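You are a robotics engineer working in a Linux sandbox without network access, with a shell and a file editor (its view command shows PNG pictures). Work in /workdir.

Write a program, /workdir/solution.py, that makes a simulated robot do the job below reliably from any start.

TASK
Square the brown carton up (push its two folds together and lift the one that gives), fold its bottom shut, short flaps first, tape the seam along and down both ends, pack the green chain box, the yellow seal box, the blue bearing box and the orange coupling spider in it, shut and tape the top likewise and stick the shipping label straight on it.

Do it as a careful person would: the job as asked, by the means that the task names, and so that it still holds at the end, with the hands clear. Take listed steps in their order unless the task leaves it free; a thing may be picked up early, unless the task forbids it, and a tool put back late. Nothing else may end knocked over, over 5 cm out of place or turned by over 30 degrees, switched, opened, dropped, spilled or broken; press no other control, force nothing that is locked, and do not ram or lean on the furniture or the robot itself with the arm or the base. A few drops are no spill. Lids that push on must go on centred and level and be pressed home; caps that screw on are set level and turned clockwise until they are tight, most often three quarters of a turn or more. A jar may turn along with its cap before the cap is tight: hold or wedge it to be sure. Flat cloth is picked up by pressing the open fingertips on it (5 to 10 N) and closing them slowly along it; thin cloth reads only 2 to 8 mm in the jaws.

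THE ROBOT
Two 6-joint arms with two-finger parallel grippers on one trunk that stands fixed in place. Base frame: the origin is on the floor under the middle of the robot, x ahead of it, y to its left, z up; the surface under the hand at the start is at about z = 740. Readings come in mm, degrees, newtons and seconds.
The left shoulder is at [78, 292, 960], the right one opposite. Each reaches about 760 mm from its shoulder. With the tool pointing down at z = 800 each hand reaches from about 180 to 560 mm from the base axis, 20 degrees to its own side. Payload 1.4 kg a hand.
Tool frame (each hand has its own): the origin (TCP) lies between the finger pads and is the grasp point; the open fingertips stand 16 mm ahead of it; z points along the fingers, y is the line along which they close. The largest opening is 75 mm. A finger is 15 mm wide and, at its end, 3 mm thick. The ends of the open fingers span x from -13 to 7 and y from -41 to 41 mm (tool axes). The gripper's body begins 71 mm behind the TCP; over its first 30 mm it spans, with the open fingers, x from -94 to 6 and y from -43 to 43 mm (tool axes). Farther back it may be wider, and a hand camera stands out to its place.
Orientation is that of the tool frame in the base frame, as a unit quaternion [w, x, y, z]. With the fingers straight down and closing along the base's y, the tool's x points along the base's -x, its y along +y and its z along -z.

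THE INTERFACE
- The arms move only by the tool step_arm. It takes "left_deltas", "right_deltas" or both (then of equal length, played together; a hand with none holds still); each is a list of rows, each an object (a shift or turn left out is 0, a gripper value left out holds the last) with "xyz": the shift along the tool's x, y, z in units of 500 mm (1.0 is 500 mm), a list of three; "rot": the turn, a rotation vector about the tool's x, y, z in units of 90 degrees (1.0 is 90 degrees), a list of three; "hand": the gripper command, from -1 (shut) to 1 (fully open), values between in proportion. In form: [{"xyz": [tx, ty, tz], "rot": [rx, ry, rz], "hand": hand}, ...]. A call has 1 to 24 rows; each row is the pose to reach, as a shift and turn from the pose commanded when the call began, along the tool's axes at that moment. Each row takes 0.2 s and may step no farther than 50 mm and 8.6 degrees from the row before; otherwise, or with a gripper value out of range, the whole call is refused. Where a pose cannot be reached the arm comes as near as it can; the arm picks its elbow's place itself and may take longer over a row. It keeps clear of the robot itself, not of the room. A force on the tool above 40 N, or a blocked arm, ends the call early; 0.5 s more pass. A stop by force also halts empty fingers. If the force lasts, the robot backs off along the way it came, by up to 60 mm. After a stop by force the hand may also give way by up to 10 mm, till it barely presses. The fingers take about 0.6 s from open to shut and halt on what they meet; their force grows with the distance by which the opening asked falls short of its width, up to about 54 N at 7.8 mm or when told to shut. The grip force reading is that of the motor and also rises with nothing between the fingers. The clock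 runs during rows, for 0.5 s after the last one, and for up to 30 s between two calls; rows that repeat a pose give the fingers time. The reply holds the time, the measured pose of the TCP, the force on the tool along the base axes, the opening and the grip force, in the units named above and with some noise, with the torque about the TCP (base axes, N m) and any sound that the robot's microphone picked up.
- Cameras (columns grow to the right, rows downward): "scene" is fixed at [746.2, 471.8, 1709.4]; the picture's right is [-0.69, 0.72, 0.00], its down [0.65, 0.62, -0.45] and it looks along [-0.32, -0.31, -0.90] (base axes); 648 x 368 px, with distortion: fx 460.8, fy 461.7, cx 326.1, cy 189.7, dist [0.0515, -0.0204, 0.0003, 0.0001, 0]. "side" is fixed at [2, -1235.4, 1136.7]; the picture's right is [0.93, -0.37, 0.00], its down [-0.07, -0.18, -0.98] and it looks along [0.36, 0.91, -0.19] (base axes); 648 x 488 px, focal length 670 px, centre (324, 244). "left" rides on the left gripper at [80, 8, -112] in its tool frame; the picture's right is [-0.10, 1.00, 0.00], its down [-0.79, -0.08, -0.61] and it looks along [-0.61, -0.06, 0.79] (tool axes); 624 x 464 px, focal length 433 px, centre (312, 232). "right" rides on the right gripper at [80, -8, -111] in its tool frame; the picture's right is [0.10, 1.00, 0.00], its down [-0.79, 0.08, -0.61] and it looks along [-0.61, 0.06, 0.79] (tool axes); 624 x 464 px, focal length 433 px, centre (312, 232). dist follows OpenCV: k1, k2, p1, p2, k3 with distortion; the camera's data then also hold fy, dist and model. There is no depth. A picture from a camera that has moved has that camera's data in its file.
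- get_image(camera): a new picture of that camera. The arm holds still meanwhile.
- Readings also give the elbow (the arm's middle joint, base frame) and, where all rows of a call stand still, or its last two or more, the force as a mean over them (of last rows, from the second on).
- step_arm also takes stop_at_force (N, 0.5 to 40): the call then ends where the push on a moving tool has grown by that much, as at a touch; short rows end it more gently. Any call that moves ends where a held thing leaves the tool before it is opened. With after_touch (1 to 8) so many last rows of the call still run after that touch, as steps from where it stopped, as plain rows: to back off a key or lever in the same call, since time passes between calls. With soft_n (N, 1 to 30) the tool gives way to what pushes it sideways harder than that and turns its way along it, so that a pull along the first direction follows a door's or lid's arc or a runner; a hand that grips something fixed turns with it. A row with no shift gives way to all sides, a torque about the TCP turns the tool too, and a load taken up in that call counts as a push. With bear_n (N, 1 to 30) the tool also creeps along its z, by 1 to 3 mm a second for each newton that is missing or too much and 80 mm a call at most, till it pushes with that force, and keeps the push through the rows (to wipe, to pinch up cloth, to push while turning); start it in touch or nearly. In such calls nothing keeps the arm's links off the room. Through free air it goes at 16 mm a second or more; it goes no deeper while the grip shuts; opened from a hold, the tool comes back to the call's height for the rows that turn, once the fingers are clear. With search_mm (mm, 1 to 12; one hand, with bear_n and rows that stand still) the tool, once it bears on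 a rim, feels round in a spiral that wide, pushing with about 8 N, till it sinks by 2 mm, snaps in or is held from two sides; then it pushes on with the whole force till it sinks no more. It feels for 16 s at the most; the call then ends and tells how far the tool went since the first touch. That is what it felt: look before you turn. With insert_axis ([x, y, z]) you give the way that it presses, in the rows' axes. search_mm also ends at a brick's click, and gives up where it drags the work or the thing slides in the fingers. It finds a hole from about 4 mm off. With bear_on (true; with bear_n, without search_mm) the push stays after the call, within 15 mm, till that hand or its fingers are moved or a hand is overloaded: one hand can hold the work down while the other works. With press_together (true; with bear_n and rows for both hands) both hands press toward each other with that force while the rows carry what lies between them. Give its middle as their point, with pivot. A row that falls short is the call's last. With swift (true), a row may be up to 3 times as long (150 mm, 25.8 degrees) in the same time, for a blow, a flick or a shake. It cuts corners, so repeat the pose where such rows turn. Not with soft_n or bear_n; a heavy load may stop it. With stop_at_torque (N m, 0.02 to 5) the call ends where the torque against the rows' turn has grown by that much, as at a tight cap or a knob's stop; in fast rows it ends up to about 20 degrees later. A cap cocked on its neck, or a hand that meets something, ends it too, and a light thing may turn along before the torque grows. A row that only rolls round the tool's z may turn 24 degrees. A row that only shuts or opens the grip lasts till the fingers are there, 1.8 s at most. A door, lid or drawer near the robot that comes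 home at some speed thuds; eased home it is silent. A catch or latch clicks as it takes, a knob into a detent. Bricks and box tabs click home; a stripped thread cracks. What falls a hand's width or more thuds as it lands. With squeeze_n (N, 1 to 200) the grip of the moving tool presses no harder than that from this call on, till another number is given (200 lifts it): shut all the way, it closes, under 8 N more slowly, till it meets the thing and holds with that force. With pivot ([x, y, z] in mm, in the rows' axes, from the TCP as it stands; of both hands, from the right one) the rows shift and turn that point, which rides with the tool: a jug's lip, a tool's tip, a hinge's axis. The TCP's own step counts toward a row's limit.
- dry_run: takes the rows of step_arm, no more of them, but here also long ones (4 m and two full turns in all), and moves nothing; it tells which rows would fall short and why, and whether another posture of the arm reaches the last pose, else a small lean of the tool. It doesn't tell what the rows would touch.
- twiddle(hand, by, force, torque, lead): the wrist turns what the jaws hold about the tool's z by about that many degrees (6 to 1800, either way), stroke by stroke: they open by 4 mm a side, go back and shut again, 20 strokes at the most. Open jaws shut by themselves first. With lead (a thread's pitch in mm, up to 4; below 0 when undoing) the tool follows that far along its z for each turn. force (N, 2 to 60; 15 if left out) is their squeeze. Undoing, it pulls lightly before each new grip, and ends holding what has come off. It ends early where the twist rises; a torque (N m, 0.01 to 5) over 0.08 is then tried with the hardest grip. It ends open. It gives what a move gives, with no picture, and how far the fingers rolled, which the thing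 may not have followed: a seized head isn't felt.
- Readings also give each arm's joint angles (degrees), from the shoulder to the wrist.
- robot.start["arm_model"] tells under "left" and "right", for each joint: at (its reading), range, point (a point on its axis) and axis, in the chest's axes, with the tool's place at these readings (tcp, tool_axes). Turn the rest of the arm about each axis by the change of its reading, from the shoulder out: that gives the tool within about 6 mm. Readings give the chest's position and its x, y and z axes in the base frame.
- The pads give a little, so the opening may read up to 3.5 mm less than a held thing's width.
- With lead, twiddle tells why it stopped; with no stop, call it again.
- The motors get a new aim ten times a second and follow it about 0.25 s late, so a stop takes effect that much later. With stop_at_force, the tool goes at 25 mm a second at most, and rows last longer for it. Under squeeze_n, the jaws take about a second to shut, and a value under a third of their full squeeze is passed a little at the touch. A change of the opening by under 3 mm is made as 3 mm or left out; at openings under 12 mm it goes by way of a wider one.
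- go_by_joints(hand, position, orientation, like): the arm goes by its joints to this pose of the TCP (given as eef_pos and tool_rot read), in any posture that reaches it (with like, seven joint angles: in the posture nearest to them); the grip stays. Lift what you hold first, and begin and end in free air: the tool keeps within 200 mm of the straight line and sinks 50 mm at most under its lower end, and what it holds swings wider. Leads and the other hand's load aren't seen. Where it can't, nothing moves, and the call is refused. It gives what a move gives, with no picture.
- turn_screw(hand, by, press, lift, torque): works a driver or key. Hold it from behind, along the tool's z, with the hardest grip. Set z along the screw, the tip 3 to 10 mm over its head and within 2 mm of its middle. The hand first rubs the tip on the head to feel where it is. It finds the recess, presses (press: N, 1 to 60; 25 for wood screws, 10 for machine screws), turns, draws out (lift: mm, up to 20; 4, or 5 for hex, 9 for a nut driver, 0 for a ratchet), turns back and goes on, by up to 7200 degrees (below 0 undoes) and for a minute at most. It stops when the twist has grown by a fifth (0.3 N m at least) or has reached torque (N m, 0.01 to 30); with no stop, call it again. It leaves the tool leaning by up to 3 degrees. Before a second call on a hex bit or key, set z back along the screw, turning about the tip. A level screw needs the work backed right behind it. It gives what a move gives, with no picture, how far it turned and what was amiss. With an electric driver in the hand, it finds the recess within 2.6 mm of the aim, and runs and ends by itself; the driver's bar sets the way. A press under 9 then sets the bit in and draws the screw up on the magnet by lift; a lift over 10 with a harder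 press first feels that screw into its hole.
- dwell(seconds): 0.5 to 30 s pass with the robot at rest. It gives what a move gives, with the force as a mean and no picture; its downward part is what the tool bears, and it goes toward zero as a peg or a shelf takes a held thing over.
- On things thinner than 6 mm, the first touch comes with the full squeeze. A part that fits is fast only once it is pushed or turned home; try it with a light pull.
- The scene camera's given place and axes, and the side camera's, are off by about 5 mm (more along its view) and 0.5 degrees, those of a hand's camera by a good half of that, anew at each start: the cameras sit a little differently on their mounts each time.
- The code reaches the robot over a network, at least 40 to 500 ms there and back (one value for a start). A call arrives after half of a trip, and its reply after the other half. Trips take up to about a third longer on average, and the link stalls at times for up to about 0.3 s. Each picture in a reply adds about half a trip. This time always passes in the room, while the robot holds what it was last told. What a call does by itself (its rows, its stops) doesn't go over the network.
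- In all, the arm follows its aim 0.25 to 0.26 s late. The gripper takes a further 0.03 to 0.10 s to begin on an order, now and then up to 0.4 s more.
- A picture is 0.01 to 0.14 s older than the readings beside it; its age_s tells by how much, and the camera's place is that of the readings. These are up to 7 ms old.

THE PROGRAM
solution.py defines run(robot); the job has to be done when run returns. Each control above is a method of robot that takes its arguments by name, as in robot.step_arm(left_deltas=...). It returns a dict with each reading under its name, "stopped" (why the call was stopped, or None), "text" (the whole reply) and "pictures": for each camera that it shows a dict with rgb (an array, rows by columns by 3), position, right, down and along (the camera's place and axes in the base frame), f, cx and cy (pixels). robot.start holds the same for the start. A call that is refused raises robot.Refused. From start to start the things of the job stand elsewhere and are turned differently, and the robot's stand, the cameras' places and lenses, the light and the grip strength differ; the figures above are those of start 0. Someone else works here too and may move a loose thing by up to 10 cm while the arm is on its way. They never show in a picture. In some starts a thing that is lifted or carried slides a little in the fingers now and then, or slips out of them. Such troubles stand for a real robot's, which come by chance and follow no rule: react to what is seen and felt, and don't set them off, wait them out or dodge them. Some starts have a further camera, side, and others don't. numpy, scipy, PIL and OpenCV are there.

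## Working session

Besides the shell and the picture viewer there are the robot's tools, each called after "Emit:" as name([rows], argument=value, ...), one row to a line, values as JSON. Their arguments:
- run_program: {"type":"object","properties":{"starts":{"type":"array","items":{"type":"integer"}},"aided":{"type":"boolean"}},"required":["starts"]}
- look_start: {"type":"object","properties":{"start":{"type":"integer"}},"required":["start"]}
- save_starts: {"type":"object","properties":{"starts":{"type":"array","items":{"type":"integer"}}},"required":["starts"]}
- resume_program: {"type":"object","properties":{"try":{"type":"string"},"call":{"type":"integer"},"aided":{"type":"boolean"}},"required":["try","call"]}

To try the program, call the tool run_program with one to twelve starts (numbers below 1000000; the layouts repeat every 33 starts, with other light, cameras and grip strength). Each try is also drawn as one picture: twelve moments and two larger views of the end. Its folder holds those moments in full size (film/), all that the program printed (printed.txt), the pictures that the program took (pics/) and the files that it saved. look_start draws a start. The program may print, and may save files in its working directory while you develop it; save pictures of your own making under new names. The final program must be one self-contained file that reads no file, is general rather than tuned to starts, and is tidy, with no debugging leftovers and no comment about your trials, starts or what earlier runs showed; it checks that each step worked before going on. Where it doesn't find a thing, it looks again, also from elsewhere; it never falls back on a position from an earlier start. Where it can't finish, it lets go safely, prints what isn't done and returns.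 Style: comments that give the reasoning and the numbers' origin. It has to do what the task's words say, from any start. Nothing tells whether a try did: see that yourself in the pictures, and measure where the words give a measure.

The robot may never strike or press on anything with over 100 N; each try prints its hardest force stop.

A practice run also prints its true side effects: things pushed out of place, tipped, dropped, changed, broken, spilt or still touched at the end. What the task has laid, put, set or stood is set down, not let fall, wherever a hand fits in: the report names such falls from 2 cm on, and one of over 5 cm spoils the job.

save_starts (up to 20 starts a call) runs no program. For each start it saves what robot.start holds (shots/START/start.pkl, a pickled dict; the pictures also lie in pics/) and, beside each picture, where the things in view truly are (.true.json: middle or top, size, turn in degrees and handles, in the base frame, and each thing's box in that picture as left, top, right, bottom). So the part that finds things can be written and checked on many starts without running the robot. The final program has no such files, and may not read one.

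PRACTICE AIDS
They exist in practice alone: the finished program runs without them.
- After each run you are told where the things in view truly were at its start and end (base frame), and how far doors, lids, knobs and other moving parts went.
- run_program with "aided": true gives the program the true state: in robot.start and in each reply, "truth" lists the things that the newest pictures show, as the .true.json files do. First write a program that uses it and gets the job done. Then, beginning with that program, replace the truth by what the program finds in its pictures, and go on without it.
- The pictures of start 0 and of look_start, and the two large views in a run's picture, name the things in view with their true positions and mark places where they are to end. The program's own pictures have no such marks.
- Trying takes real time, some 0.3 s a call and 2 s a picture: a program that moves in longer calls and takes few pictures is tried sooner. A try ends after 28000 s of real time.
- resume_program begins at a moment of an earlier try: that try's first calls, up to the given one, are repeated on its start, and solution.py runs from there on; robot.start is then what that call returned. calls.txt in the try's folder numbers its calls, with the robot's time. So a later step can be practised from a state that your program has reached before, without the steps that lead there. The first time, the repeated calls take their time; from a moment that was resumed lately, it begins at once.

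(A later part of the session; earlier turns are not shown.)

View /tmp/m0.png

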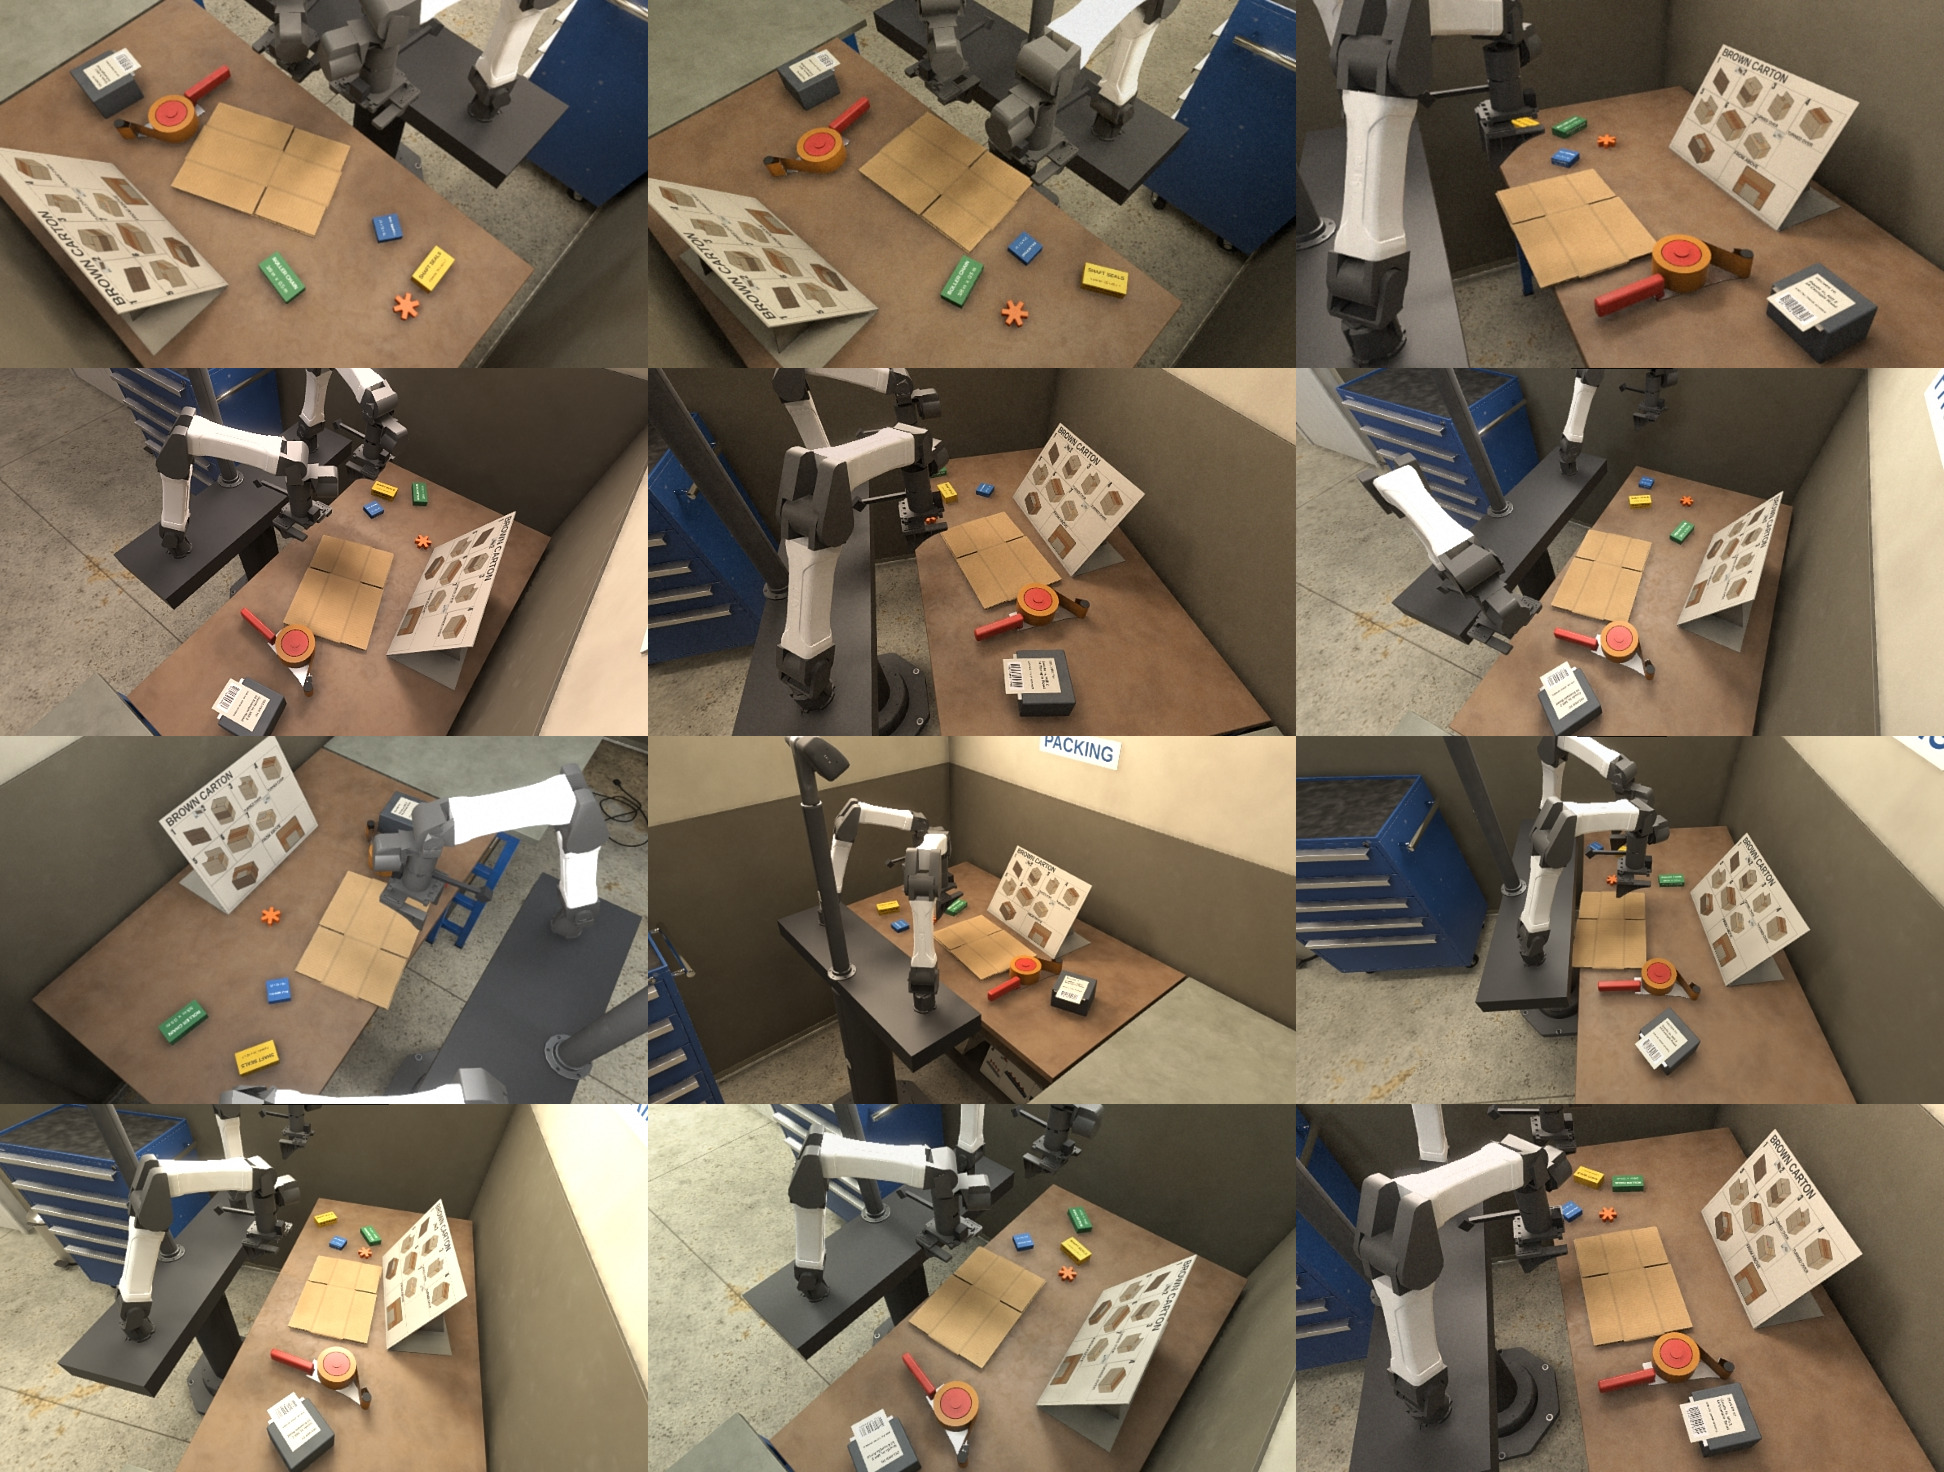

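View /tmp/m1.png

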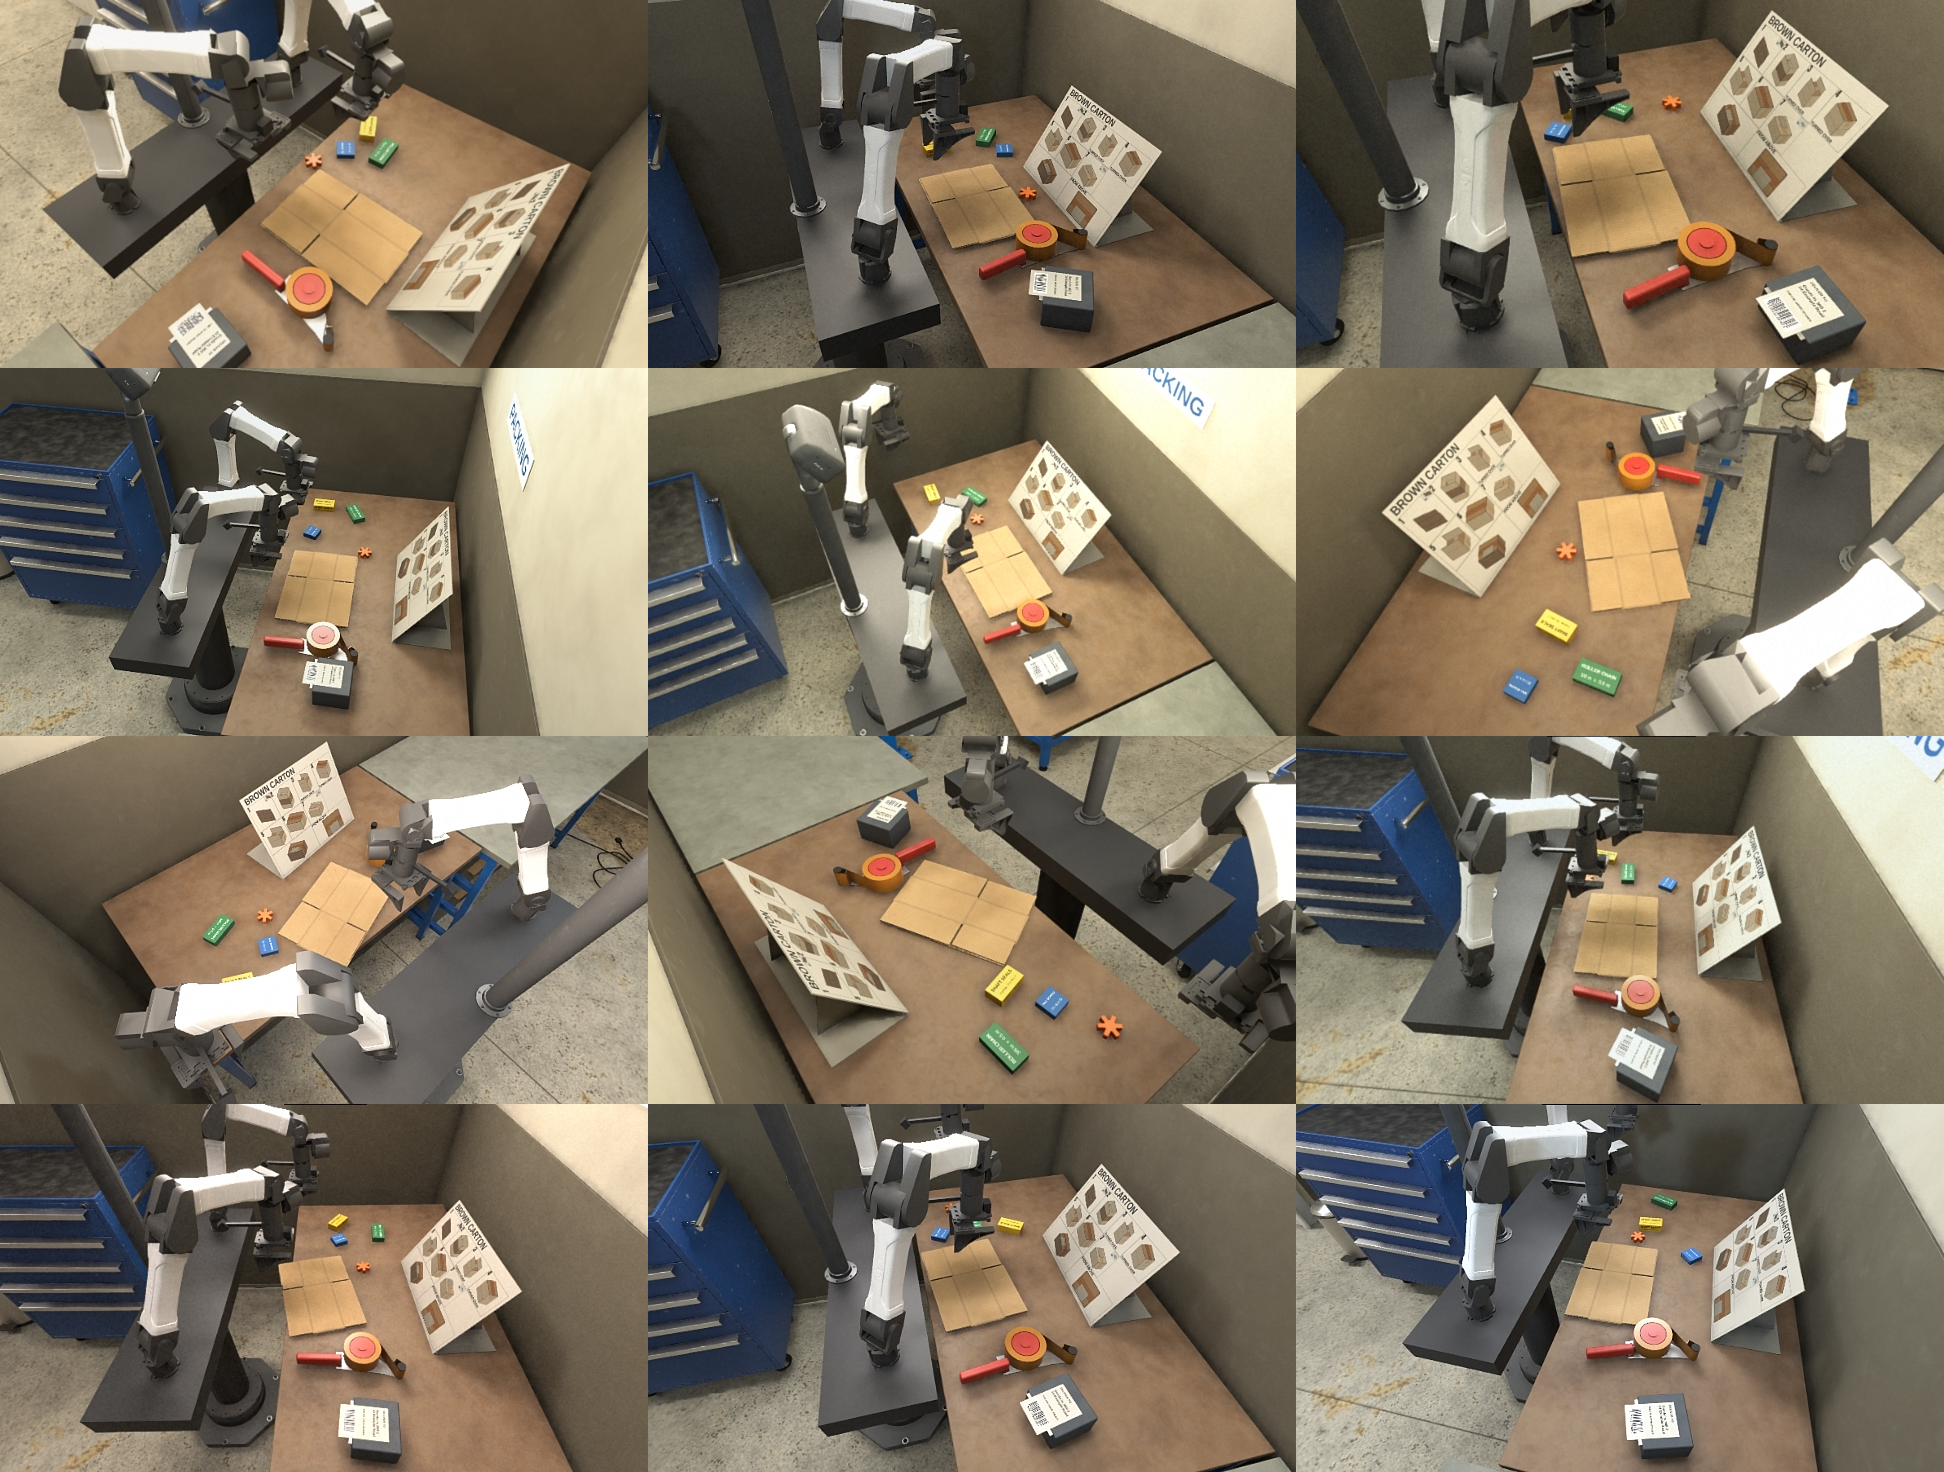

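View /tmp/m2.png

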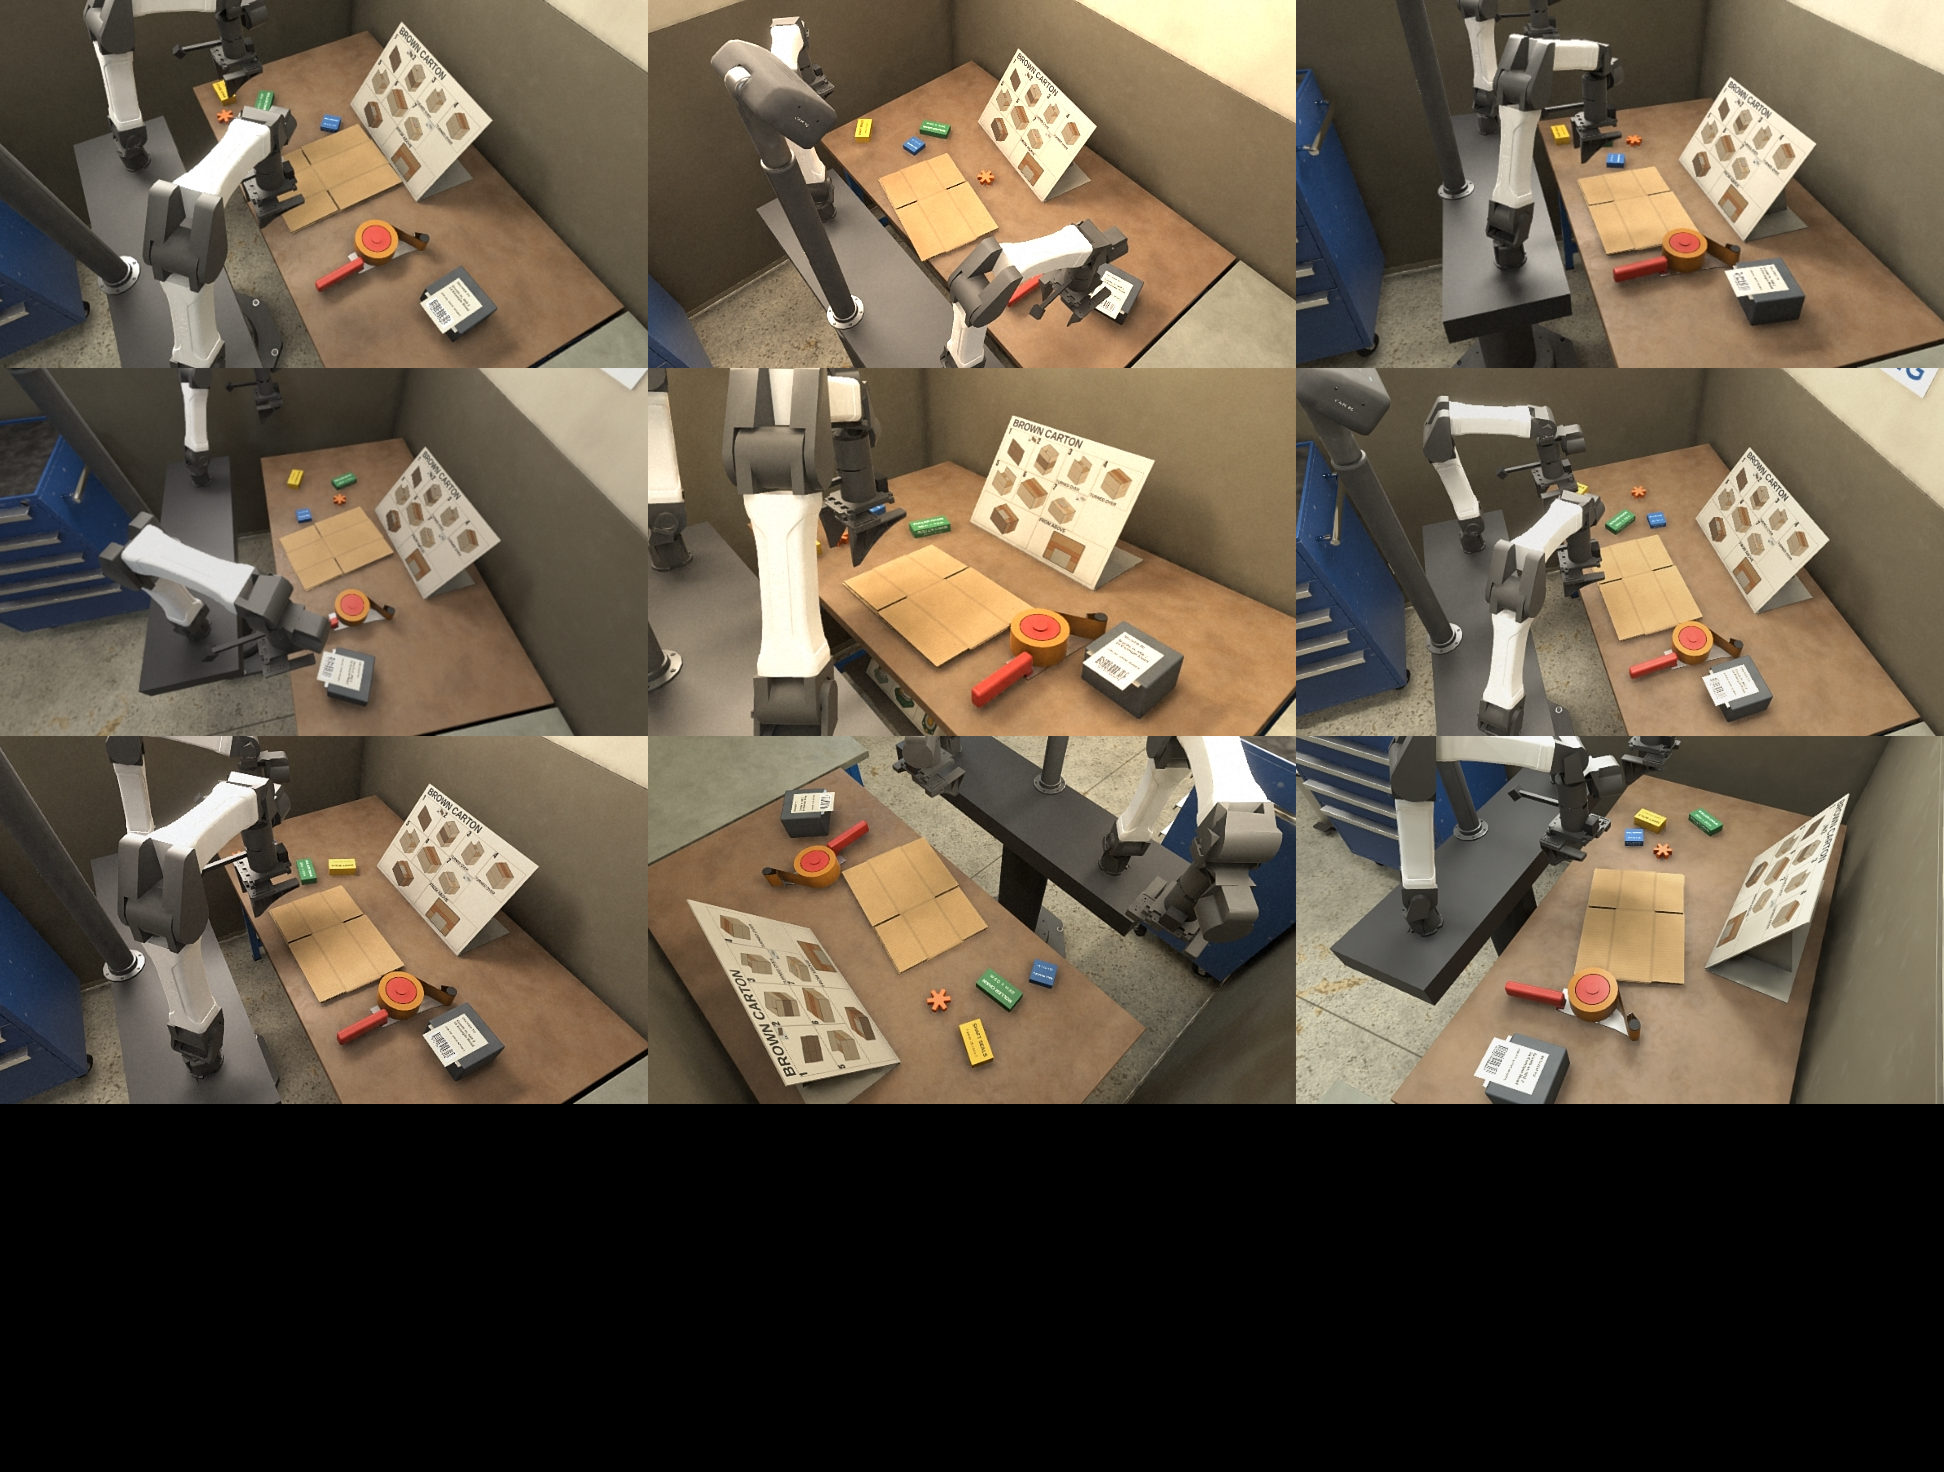

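```bash
cd /workdir; python3 -c "
import pickle,json,glob,numpy as np
for s in range(33):
    d=pickle.load(open(f'shots/{s}/start.pkl','rb'))
    T={}
    for f in glob.glob(f'shots/{s}/pics/*.true.json'):
        for t in json.load(open(f))['things']: T[t['name']]=t
    if s==5:
        for n in T:
            if n in('label feeder','red tape gun'): print(T[n])
    g=T.get('red tape gun'); p=d['pictures']['scene']
    print(s, g and (g['centre'],g['yaw']), p['position'], round(p['f']), d['left_eef_pos'],d['right_eef_pos'])
"
```

```text
0 None [ 746.2  471.8 1709.4] 461 [280.4, 181.1, 1005.5] [271.4, -24.5, 956.2]
1 None [ 778.4  583.3 1660. ] 455 [300.1, 298.1, 977.2] [273.2, 25.7, 955.8]
2 None [ 182.7 -829.6 1397.8] 491 [209.0, 511.6, 1002.5] [272.8, -10.1, 956.0]
3 ([463.0, -303.0, 769.0], -3.0) [ 783.7 -517.8 1700.4] 346 [334.1, 209.3, 955.7] [322.8, -85.5, 956.0]
4 ([548.0, -151.0, 769.0], 9.0) [ 300.7 -626.1 1528.1] 338 [283.2, 309.9, 955.6] [272.6, 6.8, 956.2]
{'name': 'label feeder', 'centre': [490.0, -442.0, 777.0], 'size': [120.0, 118.0, 75.0], 'yaw': -123.0, 'tilt': 0, 'foot_top_z': [740.0, 815.0]}
{'name': 'red tape gun', 'centre': [500.0, -257.0, 769.0], 'size': [307.0, 125.0, 58.0], 'yaw': 8.0, 'tilt': 0, 'foot_top_z': [740.0, 798.0], 'handles': [[410.0, -286.0, 769.0]]}
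5 ([500.0, -257.0, 769.0], 8.0) [ 702.4 -579.5 1624.7] 314 [243.1, 597.1, 956.5] [300.8, -390.9, 953.8]
6 None [ 201.4  480.8 1735.1] 431 [247.9, 478.1, 1018.2] [324.9, -75.3, 955.9]
7 ([451.0, -306.0, 769.0], -2.0) [ -547.8 -1226.4  1856. ] 497 [355.4, 172.0, 956.0] [262.2, -72.9, 995.1]
8 None [ 299.4 -822.7 1631.2] 311 [313.2, 115.0, 955.8] [319.0, -100.3, 956.1]
9 ([544.0, -226.0, 769.0], -7.0) [ 665.2 -661.5 1583.3] 318 [194.3, 521.4, 1007.3] [273.0, 5.6, 956.3]
10 None [ 763.9 -475.4 1685.1] 382 [304.8, 323.2, 1009.7] [270.8, -42.6, 976.2]
11 None [ 360.5 -600.7 1623.9] 391 [332.7, 285.4, 955.7] [272.5, -31.4, 955.7]
12 ([491.0, -181.0, 769.0], 0.0) [ 779.6 -437.7 1661.4] 400 [328.5, 221.7, 955.4] [260.9, -75.3, 1008.2]
13 None [  -30.9 -1099.   1638.6] 497 [328.1, 219.5, 977.2] [267.6, -60.5, 1003.8]
14 None [ 138.  -739.7 1487.2] 472 [312.3, 284.2, 1030.9] [271.2, -31.0, 989.7]
15 None [  668.2 -1198.3  2080.4] 497 [306.0, 249.2, 955.4] [270.7, -34.6, 956.0]
16 ([462.0, -245.0, 769.0], -4.0) [ -61.6 -938.6 2271.5] 497 [260.7, 586.3, 956.7] [271.2, -29.0, 955.9]
17 ([506.0, -234.0, 769.0], -2.0) [ 335.4  651.2 1684.5] 416 [216.4, 509.8, 1007.4] [268.7, -49.6, 1008.2]
18 None [   5.8  529.3 1712.3] 342 [243.3, 602.6, 957.3] [272.9, -2.6, 956.1]
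19 None [ 825.8  596.7 1621.5] 420 [265.3, 587.5, 956.3] [268.2, -56.1, 955.8]
20 None [ 463.5 -729.4 1602.5] 327 [360.0, 230.3, 955.8] [273.0, -26.7, 955.5]
21 None [ 474.1 -710.5 1554.3] 311 [344.7, 354.7, 955.6] [272.9, 5.8, 956.3]
22 None [ 173.5 -746.7 1555.7] 339 [296.2, 260.9, 1019.3] [271.5, -27.3, 956.0]
23 None [ 553.4 -741.1 1563.6] 327 [211.6, 511.8, 987.3] [271.6, -27.5, 984.1]
24 ([493.0, -171.0, 769.0], 3.0) [ 205.8 -513.2 1715. ] 402 [346.3, 368.3, 955.8] [270.1, -36.4, 956.0]
25 ([459.0, -193.0, 769.0], -3.0) [-156.6 -608.8 1992.8] 497 [159.7, 540.6, 1021.6] [314.6, -347.6, 953.0]
26 None [   73.1 -1126.3  1598.8] 497 [227.2, 496.1, 1015.3] [269.2, -51.5, 955.6]
27 ([470.0, -307.0, 769.0], 8.0) [ 347.8 -666.  1660.3] 301 [322.7, 528.1, 955.6] [262.6, -456.7, 1004.2]
28 None [ -28.2 -713.5 1394.9] 497 [322.5, 227.3, 993.4] [272.7, -28.6, 955.6]
29 ([533.0, -171.0, 769.0], 2.0) [ 179.4 -746.1 1884.4] 472 [280.2, 279.0, 990.7] [272.8, 10.8, 956.2]
30 None [ 135.5 -657.2 1582.4] 381 [328.1, 221.4, 955.7] [256.7, -88.4, 1013.9]
31 None [ 763.3  554.6 1654.4] 413 [219.0, 501.8, 1015.6] [265.2, -72.1, 999.0]
32 ([408.0, -280.0, 769.0], 11.0) [ 689.6 -661.4 1607.2] 430 [324.1, 224.8, 1001.7] [268.5, -53.8, 955.6]
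```

```bash
mkdir -p /workdir/dev; cd /workdir; cat > dev/lib0.py <<'EOF'
import numpy as np, math
from scipy.spatial.transform import Rotation as Rot
def V(*a): return np.array(a,float)
def unit(v): v=np.asarray(v,float); return v/np.linalg.norm(v)
def rot(axis,deg): return Rot.from_rotvec(unit(axis)*math.radians(deg)).as_matrix()
def q2R(q): return Rot.from_quat([q[1],q[2],q[3],q[0]]).as_matrix()
def R2q(R): q=Rot.from_matrix(R).as_quat(); return [float(q[3]),float(q[0]),float(q[1]),float(q[2])]
def rv(R): return np.degrees(Rot.from_matrix(R).as_rotvec())
def frame(z,x=None,y=None):
    z=unit(z)
    if x is not None:
        x=np.asarray(x,float); x=unit(x-z*(x@z)); y=np.cross(z,x)
    else:
        y=np.asarray(y,float); y=unit(y-z*(y@z)); x=np.cross(y,z)
    return np.column_stack([x,y,z])
DOWN=frame([0,0,-1],x=[-1,0,0])
class Kin:
    def __init__(s,m,chest):
        k=[0,1,3,4,5,6]
        s.at=np.array(m['at'])[k]; s.rng=np.array(m['range'])[k]
        s.pt=np.array(m['point'])[k]+chest; s.ax=np.array([unit(m['axis'][i]) for i in k])
        s.tcp=np.array(m['tcp'])+chest; R=np.array(m['tool_axes']).T
        u,_,vt=np.linalg.svd(R); s.R0=u@vt
    def fk(s,q,full=False):
        R=np.eye(3); t=np.zeros(3); P=[];A=[]
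        for i in range(6):
            P.append(R@s.pt[i]+t); A.append(R@s.ax[i])
            a=math.radians(q[i]-s.at[i]); x,y,z=s.ax[i]
            K=np.array([[0,-z,y],[z,0,-x],[-y,x,0]])
            Ri=np.eye(3)+math.sin(a)*K+(1-math.cos(a))*K@K
            t=t+R@(s.pt[i]-Ri@s.pt[i]); R=R@Ri
        p=R@s.tcp+t; Rt=R@s.R0
        return (p,Rt,np.array(P),np.array(A)) if full else (p,Rt)
    def ik(s,p,R,q0,it=60):
        q=np.array(q0,float)
        for _ in range(it):
            pc,Rc,P,A=s.fk(q,True)
            e=np.r_[p-pc,np.radians(rv(R@Rc.T))*150]
            if np.linalg.norm(e)<0.05: break
            J=np.vstack([np.cross(A,pc-P).T,A.T*150])
            d=np.degrees(np.linalg.solve(J.T@J+25*np.eye(6),J.T@e))
            d*=min(1,25/max(1e-9,abs(d).max()))
            q=np.clip(q+d,s.rng[:,0],s.rng[:,1])
        pc,Rc=s.fk(q)
        return q,np.linalg.norm(p-pc),np.linalg.norm(rv(R@Rc.T))
class Bot:
    def __init__(s,robot):
        s.r=robot; s.last=robot.start
        s.cmd={h:(V(*s.last[h+'_eef_pos']),q2R(s.last[h+'_tool_rot'])) for h in('left','right')}
    def pose(s,h): return V(*s.last[h+'_eef_pos']),q2R(s.last[h+'_tool_rot'])
    def move(s,left=None,right=None,step=30,turn=7,hold=0,**kw):
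        W={h:w for h,w in(('left',left),('right',right)) if w is not None}
        W={h:(w if isinstance(w,list) else [w]) for h,w in W.items()}
        rows={h:[] for h in W}; cur={h:s.cmd[h] for h in W}
        for i in range(len(next(iter(W.values())))):
            n=1; T={}
            for h in W:
                w=W[h][i]; p=cur[h][0] if w[0] is None else np.asarray(w[0],float); R=cur[h][1] if w[1] is None else w[1]
                T[h]=(p,R,w[2] if len(w)>2 else None)
                n=max(n,math.ceil(np.linalg.norm(p-cur[h][0])/step),math.ceil(np.linalg.norm(rv(cur[h][1].T@R))/turn))
            for h in W:
                p,R,g=T[h]; p0,R0=cur[h]; d=Rot.from_matrix(R0.T@R).as_rotvec()
                for k in range(1,n+1): rows[h].append((p0+(p-p0)*k/n,R0@Rot.from_rotvec(d*k/n).as_matrix(),g))
                cur[h]=(p,R)
        for h in W: rows[h]+=[rows[h][-1]]*hold
        N=len(next(iter(rows.values())))
        for a in range(0,N,24):
            args={}
            for h in W:
                p0,R0=s.cmd[h]; L=[]
                for p,R,g in rows[h][a:a+24]:
                    r={'xyz':(R0.T@(p-p0)/500).tolist(),'rot':(rv(R0.T@R)/90).tolist()}
                    if g is not None: r['hand']=float(np.clip(g/37.5-1,-1,1))
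                    L.append(r)
                args[h+'_deltas']=L
            s.last=s.r.step_arm(**args,**kw)
            if s.last['stopped']:
                print('STOP',s.last['stopped'])
                for h in W: s.cmd[h]=s.pose(h)
                return False
            for h in W: s.cmd[h]=rows[h][min(a+23,N-1)][:2]
        return True
    def err(s,h):
        p,R=s.pose(h); return np.round(p-s.cmd[h][0],1),np.round(rv(R@s.cmd[h][1].T),1)
EOF
cat dev/lib0.py > solution.py; cat >> solution.py <<'EOF'
def run(robot):
    b=Bot(robot)
    import os; print(os.getcwd(), os.listdir('.'))
    def look(h,cam_pos,target,up=(0,0,1)):
        # place hand camera at cam_pos looking at target
        al=unit(V(*target)-V(*cam_pos)); dn=-(V(*up)-al*(al@V(*up))); dn=unit(dn)
        Cw=np.column_stack([np.cross(dn,al),dn,al])
        sg=1 if h=='left' else -1
        Ct=frame([-0.61,-0.06*sg,0.79],y=[-0.79,-0.08*sg,-0.61])
        R=Cw@Ct.T; p=V(*cam_pos)-R@V(80,8*sg,-112)
        return p,R
    b.move(left=([330,300,1000],DOWN)); print(b.last['text']); print(b.last.keys(), b.last['pictures'].keys())
    b.move(right=([380,-60,1000],rot([0,1,0],-110)@DOWN)); print(b.last['text'],b.err('right'))
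    r=robot.get_image(camera='right'); print(r.keys(), r['text'])
    b.move(right=([520,0,1000],rot([0,1,0],-110)@DOWN)); print(b.err('right'))
    robot.get_image(camera='right')
    b.move(right=([520,-40,930],rot([0,1,0],-100)@DOWN)); print(b.err('right'))
    robot.get_image(camera='right')
    robot.get_image(camera='side')
    b.move(right=([480,-250,920],rot([0,1,0],10)@DOWN)); print(b.err('right'))
    robot.get_image(camera='right')
    b.move(right=([560,-250,870],rot([0,1,0],10)@DOWN)); print(b.err('right'))
    robot.get_image(camera='right')
    b.move(right=([520,-430,900],rot([0,1,0],0)@DOWN)); print(b.err('right'))
    robot.get_image(camera='right')
    robot.get_image(camera='side')
    print(robot.dry_run(right_deltas=[{'xyz':[0,0,-1]}]))
EOF
```

```text
(no output)
```

Emit:
run_program(starts=[0], aided=true)

```text
start 0: the program ran to its end; ended at 19 s after 16 calls; force stops 0; side effects: none; picture: runs/003_start0/film.png
truly, at the start (base frame, mm): brown carton middle [435.0, 64.0, 742.0], turned -67.0 degrees; green chain box middle [623.0, 223.0, 752.0], turned 82.0 degrees; brown carton inside top [394.0, 46.0, 818.0], turned -67.0 degrees; yellow seal box middle [391.0, 442.0, 755.0], turned -177.0 degrees; blue bearing box middle [383.0, 312.0, 750.0], turned 55.0 degrees; orange coupling spider middle [488.0, 451.0, 749.0], turned -32.0 degrees; shipping label middle [554.0, -435.0, 815.0], turned -97.0 degrees; brown carton front bottom flap middle [353.0, 29.0, 742.0], turned to 0.0 degrees (shut 90.0, open 0.0); brown carton left bottom flap middle [345.0, 58.0, 748.0], turned to 0.0 degrees (shut 90.0, open 0.0); brown carton back bottom flap middle [412.0, -109.0, 751.0], turned to 0.0 degrees (shut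 90.0, open 0.0); brown carton right bottom flap middle [428.0, -135.0, 744.0], turned to -0.0 degrees (shut 90.0, open 0.0); brown carton left wall middle [423.0, 91.0, 748.0], turned to 2.0 degrees (shut 90.0, open 0.0); brown carton back wall middle [494.0, -74.0, 751.0], turned to 178.0 degrees (shut 90.0, open 0.0); brown carton left top flap middle [501.0, 125.0, 748.0], turned to 0.0 degrees (shut 90.0, open 0.0); brown carton front top flap middle [516.0, 99.0, 742.0], turned to 0.0 degrees (shut 90.0, open 0.0); brown carton back top flap middle [575.0, -39.0, 751.0], turned to 0.0 degrees (shut 90.0, open 0.0)
truly, at the end (base frame, mm): brown carton middle [435.0, 64.0, 742.0], turned -67.0 degrees; green chain box middle [623.0, 223.0, 752.0], turned 82.0 degrees; brown carton inside top [394.0, 46.0, 818.0], turned -67.0 degrees; yellow seal box middle [391.0, 442.0, 755.0], turned -177.0 degrees; blue bearing box middle [383.0, 312.0, 750.0], turned 55.0 degrees; orange coupling spider middle [488.0, 451.0, 749.0], turned -32.0 degrees; shipping label middle [554.0, -435.0, 815.0], turned -97.0 degrees; label feeder middle [580.0, -438.0, 777.0], turned -97.0 degrees; red tape gun middle [496.0, -254.0, 769.0], turned -2.0 degrees; brown carton right bottom flap middle [428.0, -135.0, 744.0], turned to -0.0 degrees (shut 90.0, open 0.0); brown carton back bottom flap middle [412.0, -109.0, 751.0], turned to 0.0 degrees (shut 90.0, open 0.0); brown carton left wall middle [423.0, 91.0, 748.0], turned to 2.0 degrees (shut 90.0, open 0.0); brown carton left bottom flap middle [345.0, 58.0, 748.0], turned to 0.0 degrees (shut 90.0, open 0.0); brown carton left top flap middle [501.0, 125.0, 748.0], turned to 0.0 degrees (shut 90.0, open 0.0); brown carton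 right wall middle [506.0, -102.0, 744.0], turned to 2.0 degrees (shut 90.0, open 0.0); brown carton back wall middle [494.0, -74.0, 751.0], turned to 178.0 degrees (shut 90.0, open 0.0)
truly, parts that move: brown carton front bottom flap turns from 90 (shut) to 0 (open) degrees: 0 at the start, 0 to 0 on the way, 0 at the end; brown carton left bottom flap turns from 90 (shut) to 0 (open) degrees: 0 at the start, 0 to 0 on the way, 0 at the end; brown carton back bottom flap turns from 90 (shut) to 0 (open) degrees: 0 at the start, 0 to 0 on the way, 0 at the end; brown carton right bottom flap turns from 90 (shut) to 0 (open) degrees: -0 at the start, -0 to -0 on the way, -0 at the end; brown carton left wall turns from 90 (shut) to 0 (open) degrees: 2 at the start, 2 to 2 on the way, 2 at the end; brown carton back wall turns from 90 (shut) to 0 (open) degrees: 178 at the start, 178 to 178 on the way, 178 at the end; brown carton left top flap turns from 90 (shut) to 0 (open) degrees: 0 at the start, 0 to 0 on the way, 0 at the end; brown carton front top flap turns from 90 (shut) to 0 (open) degrees: 0 at the start, 0 to 0 on the way, 0 at the end
brown carton inside', 'top': [394.0, 46.0, 818.0], 'size': [198.0, 138.0], 'yaw': -67.0}, {'name': 'yellow seal box', 'centre': [391.0, 442.0, 755.0], 'size': [88.0, 48.0, 30.0], 'yaw': -177.0, 'tilt': 0, 'foot_top_z': [740.0, 770.0]}, {'name': 'blue bearing box', 'centre': [383.0, 312.0, 750.0], 'size': [55.0, 55.0, 20.0], 'yaw': 55.0, 'tilt': 0, 'foot_top_z': [740.0, 760.0]}, {'name': 'orange coupling spider', 'centre': [488.0, 451.0, 749.0], 'size': [54.0, 52.0, 18.0], 'yaw': -32.0, 'tilt': 0, 'foot_top_z': [740.0, 758.0]}, {'name': 'shipping label', 'centre': [554.0, -435.0, 815.0], 'size': [76.0, 114.0, 0.0], 'yaw':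 -97.0, 'tilt': 0, 'foot_top_z': [814.0, 816.0]}, {'name': 'label feeder', 'centre': [580.0, -438.0, 777.0], 'size': [120.0, 118.0, 75.0], 'yaw': -97.0, 'tilt': 0, 'foot_top_z': [740.0, 815.0]}, {'name': 'red tape gun', 'centre': [496.0, -254.0, 769.0], 'size': [307.0, 125.0, 58.0], 'yaw': -2.0, 'tilt': 0, 'foot_top_z': [740.0, 798.0], 'handles': [[402.0, -268.0, 769.0]]}, {'name': 'brown carton right bottom flap', 'centre': [428.0, -135.0, 744.0], 'handles': [[391.0, -125.0, 744.0]], 'moves': 'turns', 'axis': [-0.39, 0.92, -0.03], 'pivot': [463.0, -120.0, 744.0], 'now': -0.0, 'shut_open': [90.0, 0.0]}, {'name': 'brown carton back bottom flap', 'centre': [412.0, -109.0, 751.0], 'handles': [[398.0, -152.0, 751.0]], 'moves': 'turns', 'axis': [0.39, -0.92, 0.0], 'pivot': [447.0, -94.0, 751.0], 'now': 0.0, 'shut_open': [90.0, 0.0]}, {'name': 'brown carton left wall', 'centre': [423.0, 91.0, 748.0], 'moves': 'turns', 'axis': [-0.92, -0.39, 0.0], 'pivot': [452.0, 22.0, 749.0], 'now': 2.0, 'shut_open': [90.0, 0.0]}, {'name': 'brown carton left bottom flap', 'centre': [345.0, 58.0, 748.0], 'handles': [[327.0, 24.0, 749.0]], 'moves': 'turns', 'axis': [0.39, -0.92, 0.03], 'pivot': [380.0, 73.0, 748.0], 'now': 0.0, 'shut_open': [90.0, 0.0]}, {'name': 'brown carton left top flap', 'centre': [501.0, 125.0, 748.0], 'handles': [[528.0, 137.0, 748.0]], 'moves': 'turns', 'axis': [-0.39, 0.92, -0.03], 'pivot': [466.0, 110.0, 748.0], 'now': 0.0, 'shut_open': [90.0, 0.0]}, {'name': 'brown carton right wall', 'centre': [506.0, -102.0, 744.0], 'moves': 'turns', 'axis': [-0.92, -0.39, 0.0], 'pivot': [476.0, -33.0, 743.0], 'now': 2.0, 'shut_open': [90.0, 0.0]}, {'name': 'brown carton back wall', 'centre': [494.0, -74.0, 751.0], 'moves': 'turns', 'axis': [-0.92, -0.39, 0.0], 'pivot': [535.0, -171.0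, 749.0], 'now': 178.0, 'shut_open': [90.0, 0.0]}], 'pictures': {}}
```

```bash
cd /workdir; ls -R runs/003_start0 | head -70; cut -c1-400 runs/003_start0/printed.txt | head -70; cat runs/003_start0/calls.txt | cut -c1-200
```

```text
runs/003_start0:
calls.txt
film
film.png
pics
printed.txt
solution.py

runs/003_start0/film:
00_0s.png
01_0s.png
02_5s.png
03_5s.png
04_5s.png
05_5s.png
06_14s.png
07_14s.png
08_14s.png
09_14s.png
10_19s.png
11_19s.png

runs/003_start0/pics:
000_left.json
000_left.png
000_right.json
000_right.png
000_scene.json
000_scene.png
000_side.json
000_side.png
004_right.json
004_right.png
006_right.json
006_right.png
008_right.json
008_right.png
009_side.json
009_side.png
012_right.json
012_right.png
014_right.json
014_right.png
016_right.json
016_right.png
017_side.json
017_side.png
/workdir/runs/003_start0 ['.link', 'solution.py', 'printed.txt', 'pics']
time_s: 1.7
left_eef_pos: [329.7, 300.2, 1000.4]
left_tool_rot: [0.001, -0.003, 1.0, 0.002]
left_force: [-0.9, 0.1, 0.1]
left_torque: [0.0, -0.02, 0.03]
left_grip_width: 75.1
left_grip_force: 0.1
left_joint angles: [0.0, 9.2, 0.0, 90.0, 80.8, 90.2, 0.3]
left_elbow: [122.0, 300.1, 1220.9]
right_eef_pos: [271.5, -24.4, 956.2]
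right_tool_rot: [-0.001, -0.001, 1.0, 0.004]
right_force: [-0.4, 0.6, -0.4]
right_torque: [-0.02, 0.0, 0.01]
right_grip_width: 75.1
right_grip_force: 0.0
right_joint angles: [47.0, 22.8, 0.0, 82.5, 74.3, 89.6, 46.8]
right_elbow: [142.9, -211.0, 1202.9]
left joints allow a turn about the tool's z of: [120.0, -120.0]
chest position: [0.1, -0.0, 960.1]
chest axes: [[1.0, 0.0, 0.0], [0.0, 1.0, 0.0], [0.0, 0.0, 1.0]]
dict_keys(['stopped', 'text', 'time_s', 'left_eef_pos', 'left_tool_rot', 'left_force', 'left_torque', 'left_grip_width', 'left_grip_force', 'left_joint angles', 'left_elbow', 'right_eef_pos', 'right_tool_rot', 'right_force', 'right_torque', 'right_grip_width', 'right_grip_force', 'right_joint angles', 'right_elbow', "left joints allow a turn about the tool's z of", 'chest position', 'chest axes', 
time_s: 5.4
left_eef_pos: [329.6, 300.7, 1000.5]
left_tool_rot: [0.0, -0.003, 1.0, 0.002]
left_force: [-0.9, -0.6, -1.7]
left_torque: [0.03, -0.01, 0.03]
left_grip_width: 75.1
left_grip_force: 0.1
left_joint angles: [-0.1, 9.2, 0.0, 90.0, 80.8, 90.2, 0.2]
left_elbow: [122.0, 300.1, 1220.9]
right_eef_pos: [367.3, -56.4, 998.7]
right_tool_rot: [0.754, 0.007, 0.657, 0.005]
right_force: [-1.0, -1.4, 1.4]
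right_torque: [0.02, 0.02, -0.03]
right_grip_width: 75.1
right_grip_force: 0.1
right_joint angles: [60.7, 13.2, 0.0, 150.2, -89.2, 149.9, -12.7]
right_elbow: [99.2, -230.2, 1217.0]
right hand out of reach, approached as far as the arm can: row 15 (row 15: joint 4 at its end (1 is at the shoulder); short by 6.0 mm and 6.0 degrees)
right joints allow a turn about the tool's z of: [30.0, -40.0]
chest position: [0.1, -0.0, 960.1]
chest axes: [[1.0, 0.0, 0.0], [0.0, 1.0, 0.0], [0.0, 0.0, 1.0]] (array([-12.7,   3.6,  -1.3]), array([ 1. , 12.1,  0. ]))
dict_keys(['stopped', 'text', 'taken', 'truth', 'pictures']) taken
(array([-16.9,   2.5, -33.2]), array([ 0.3, 12.3,  0.1]))
(array([-30.7,   3.4, -34.7]), array([ 0.3, 12.6, -0.1]))
(array([-10.7,  30.2, -30.2]), array([ 0.3, -4.4, -0. ]))
(array([-80.8,  30.5,  11.3]), array([ 0.6, -5. , -0.3]))
(array([-100.3,   28.4,   16.2]), array([ 0.1,  0.2, -0.3]))
{'stopped': None, 'text': 'right hand would fall short: row 1 (row 1: joint 4 at its end (1 is at the shoulder); short by 427.0 mm and 0.0 degrees; no clear posture reaches the last pose from here)', 'right hand would fall short': 'row 1 (row 1: joint 4 at its end (1 is at the shoulder); short by 427.0 mm and 0.0 degrees; no clear posture reaches the last pose from here)', 'truth': [{'name': 'brow
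1 1.7 s step_arm
2 5.4 s step_arm
3 5.7 s get_image
4 7.8 s step_arm
5 8.0 s get_image
6 9.5 s step_arm
7 9.7 s get_image
8 10.1 s get_image
9 14.0 s step_arm
10 14.2 s get_image
11 15.3 s step_arm
12 15.5 s get_image
13 17.9 s step_arm
14 18.1 s get_image
15 18.5 s get_image
16 18.9 s dry_run
```

```bash
cd /workdir; cat > dev/mont.py <<'EOF'
import sys,glob
from PIL import Image,ImageDraw
# usage: mont.py cols scale files...
cols=int(sys.argv[1]); sc=float(sys.argv[2]); fs=sys.argv[3:]
ims=[]
for f in fs:
    crop=None
    if '@' in f: f,c=f.split('@'); crop=[int(x) for x in c.split(',')]
    for g in sorted(glob.glob(f)):
        im=Image.open(g).convert('RGB')
        if crop: im=im.crop(crop)
        im=im.resize((int(im.width*sc),int(im.height*sc)),Image.LANCZOS)
        ImageDraw.Draw(im).text((3,3),g.split('/')[-1][:-4],fill=(255,255,0)); ims.append(im)
w=max(i.width for i in ims);h=max(i.height for i in ims)
M=Image.new('RGB',(w*min(cols,len(ims)),h*((len(ims)+cols-1)//cols)))
for j,i in enumerate(ims): M.paste(i,(w*(j%cols),h*(j//cols)))
M.save('/tmp/m.png'); print(M.size)
EOF
python3 dev/mont.py 3 1 runs/003_start0/pics/0{04,06,08,12,14,16}_right.png
```

```text
(1872, 928)
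```

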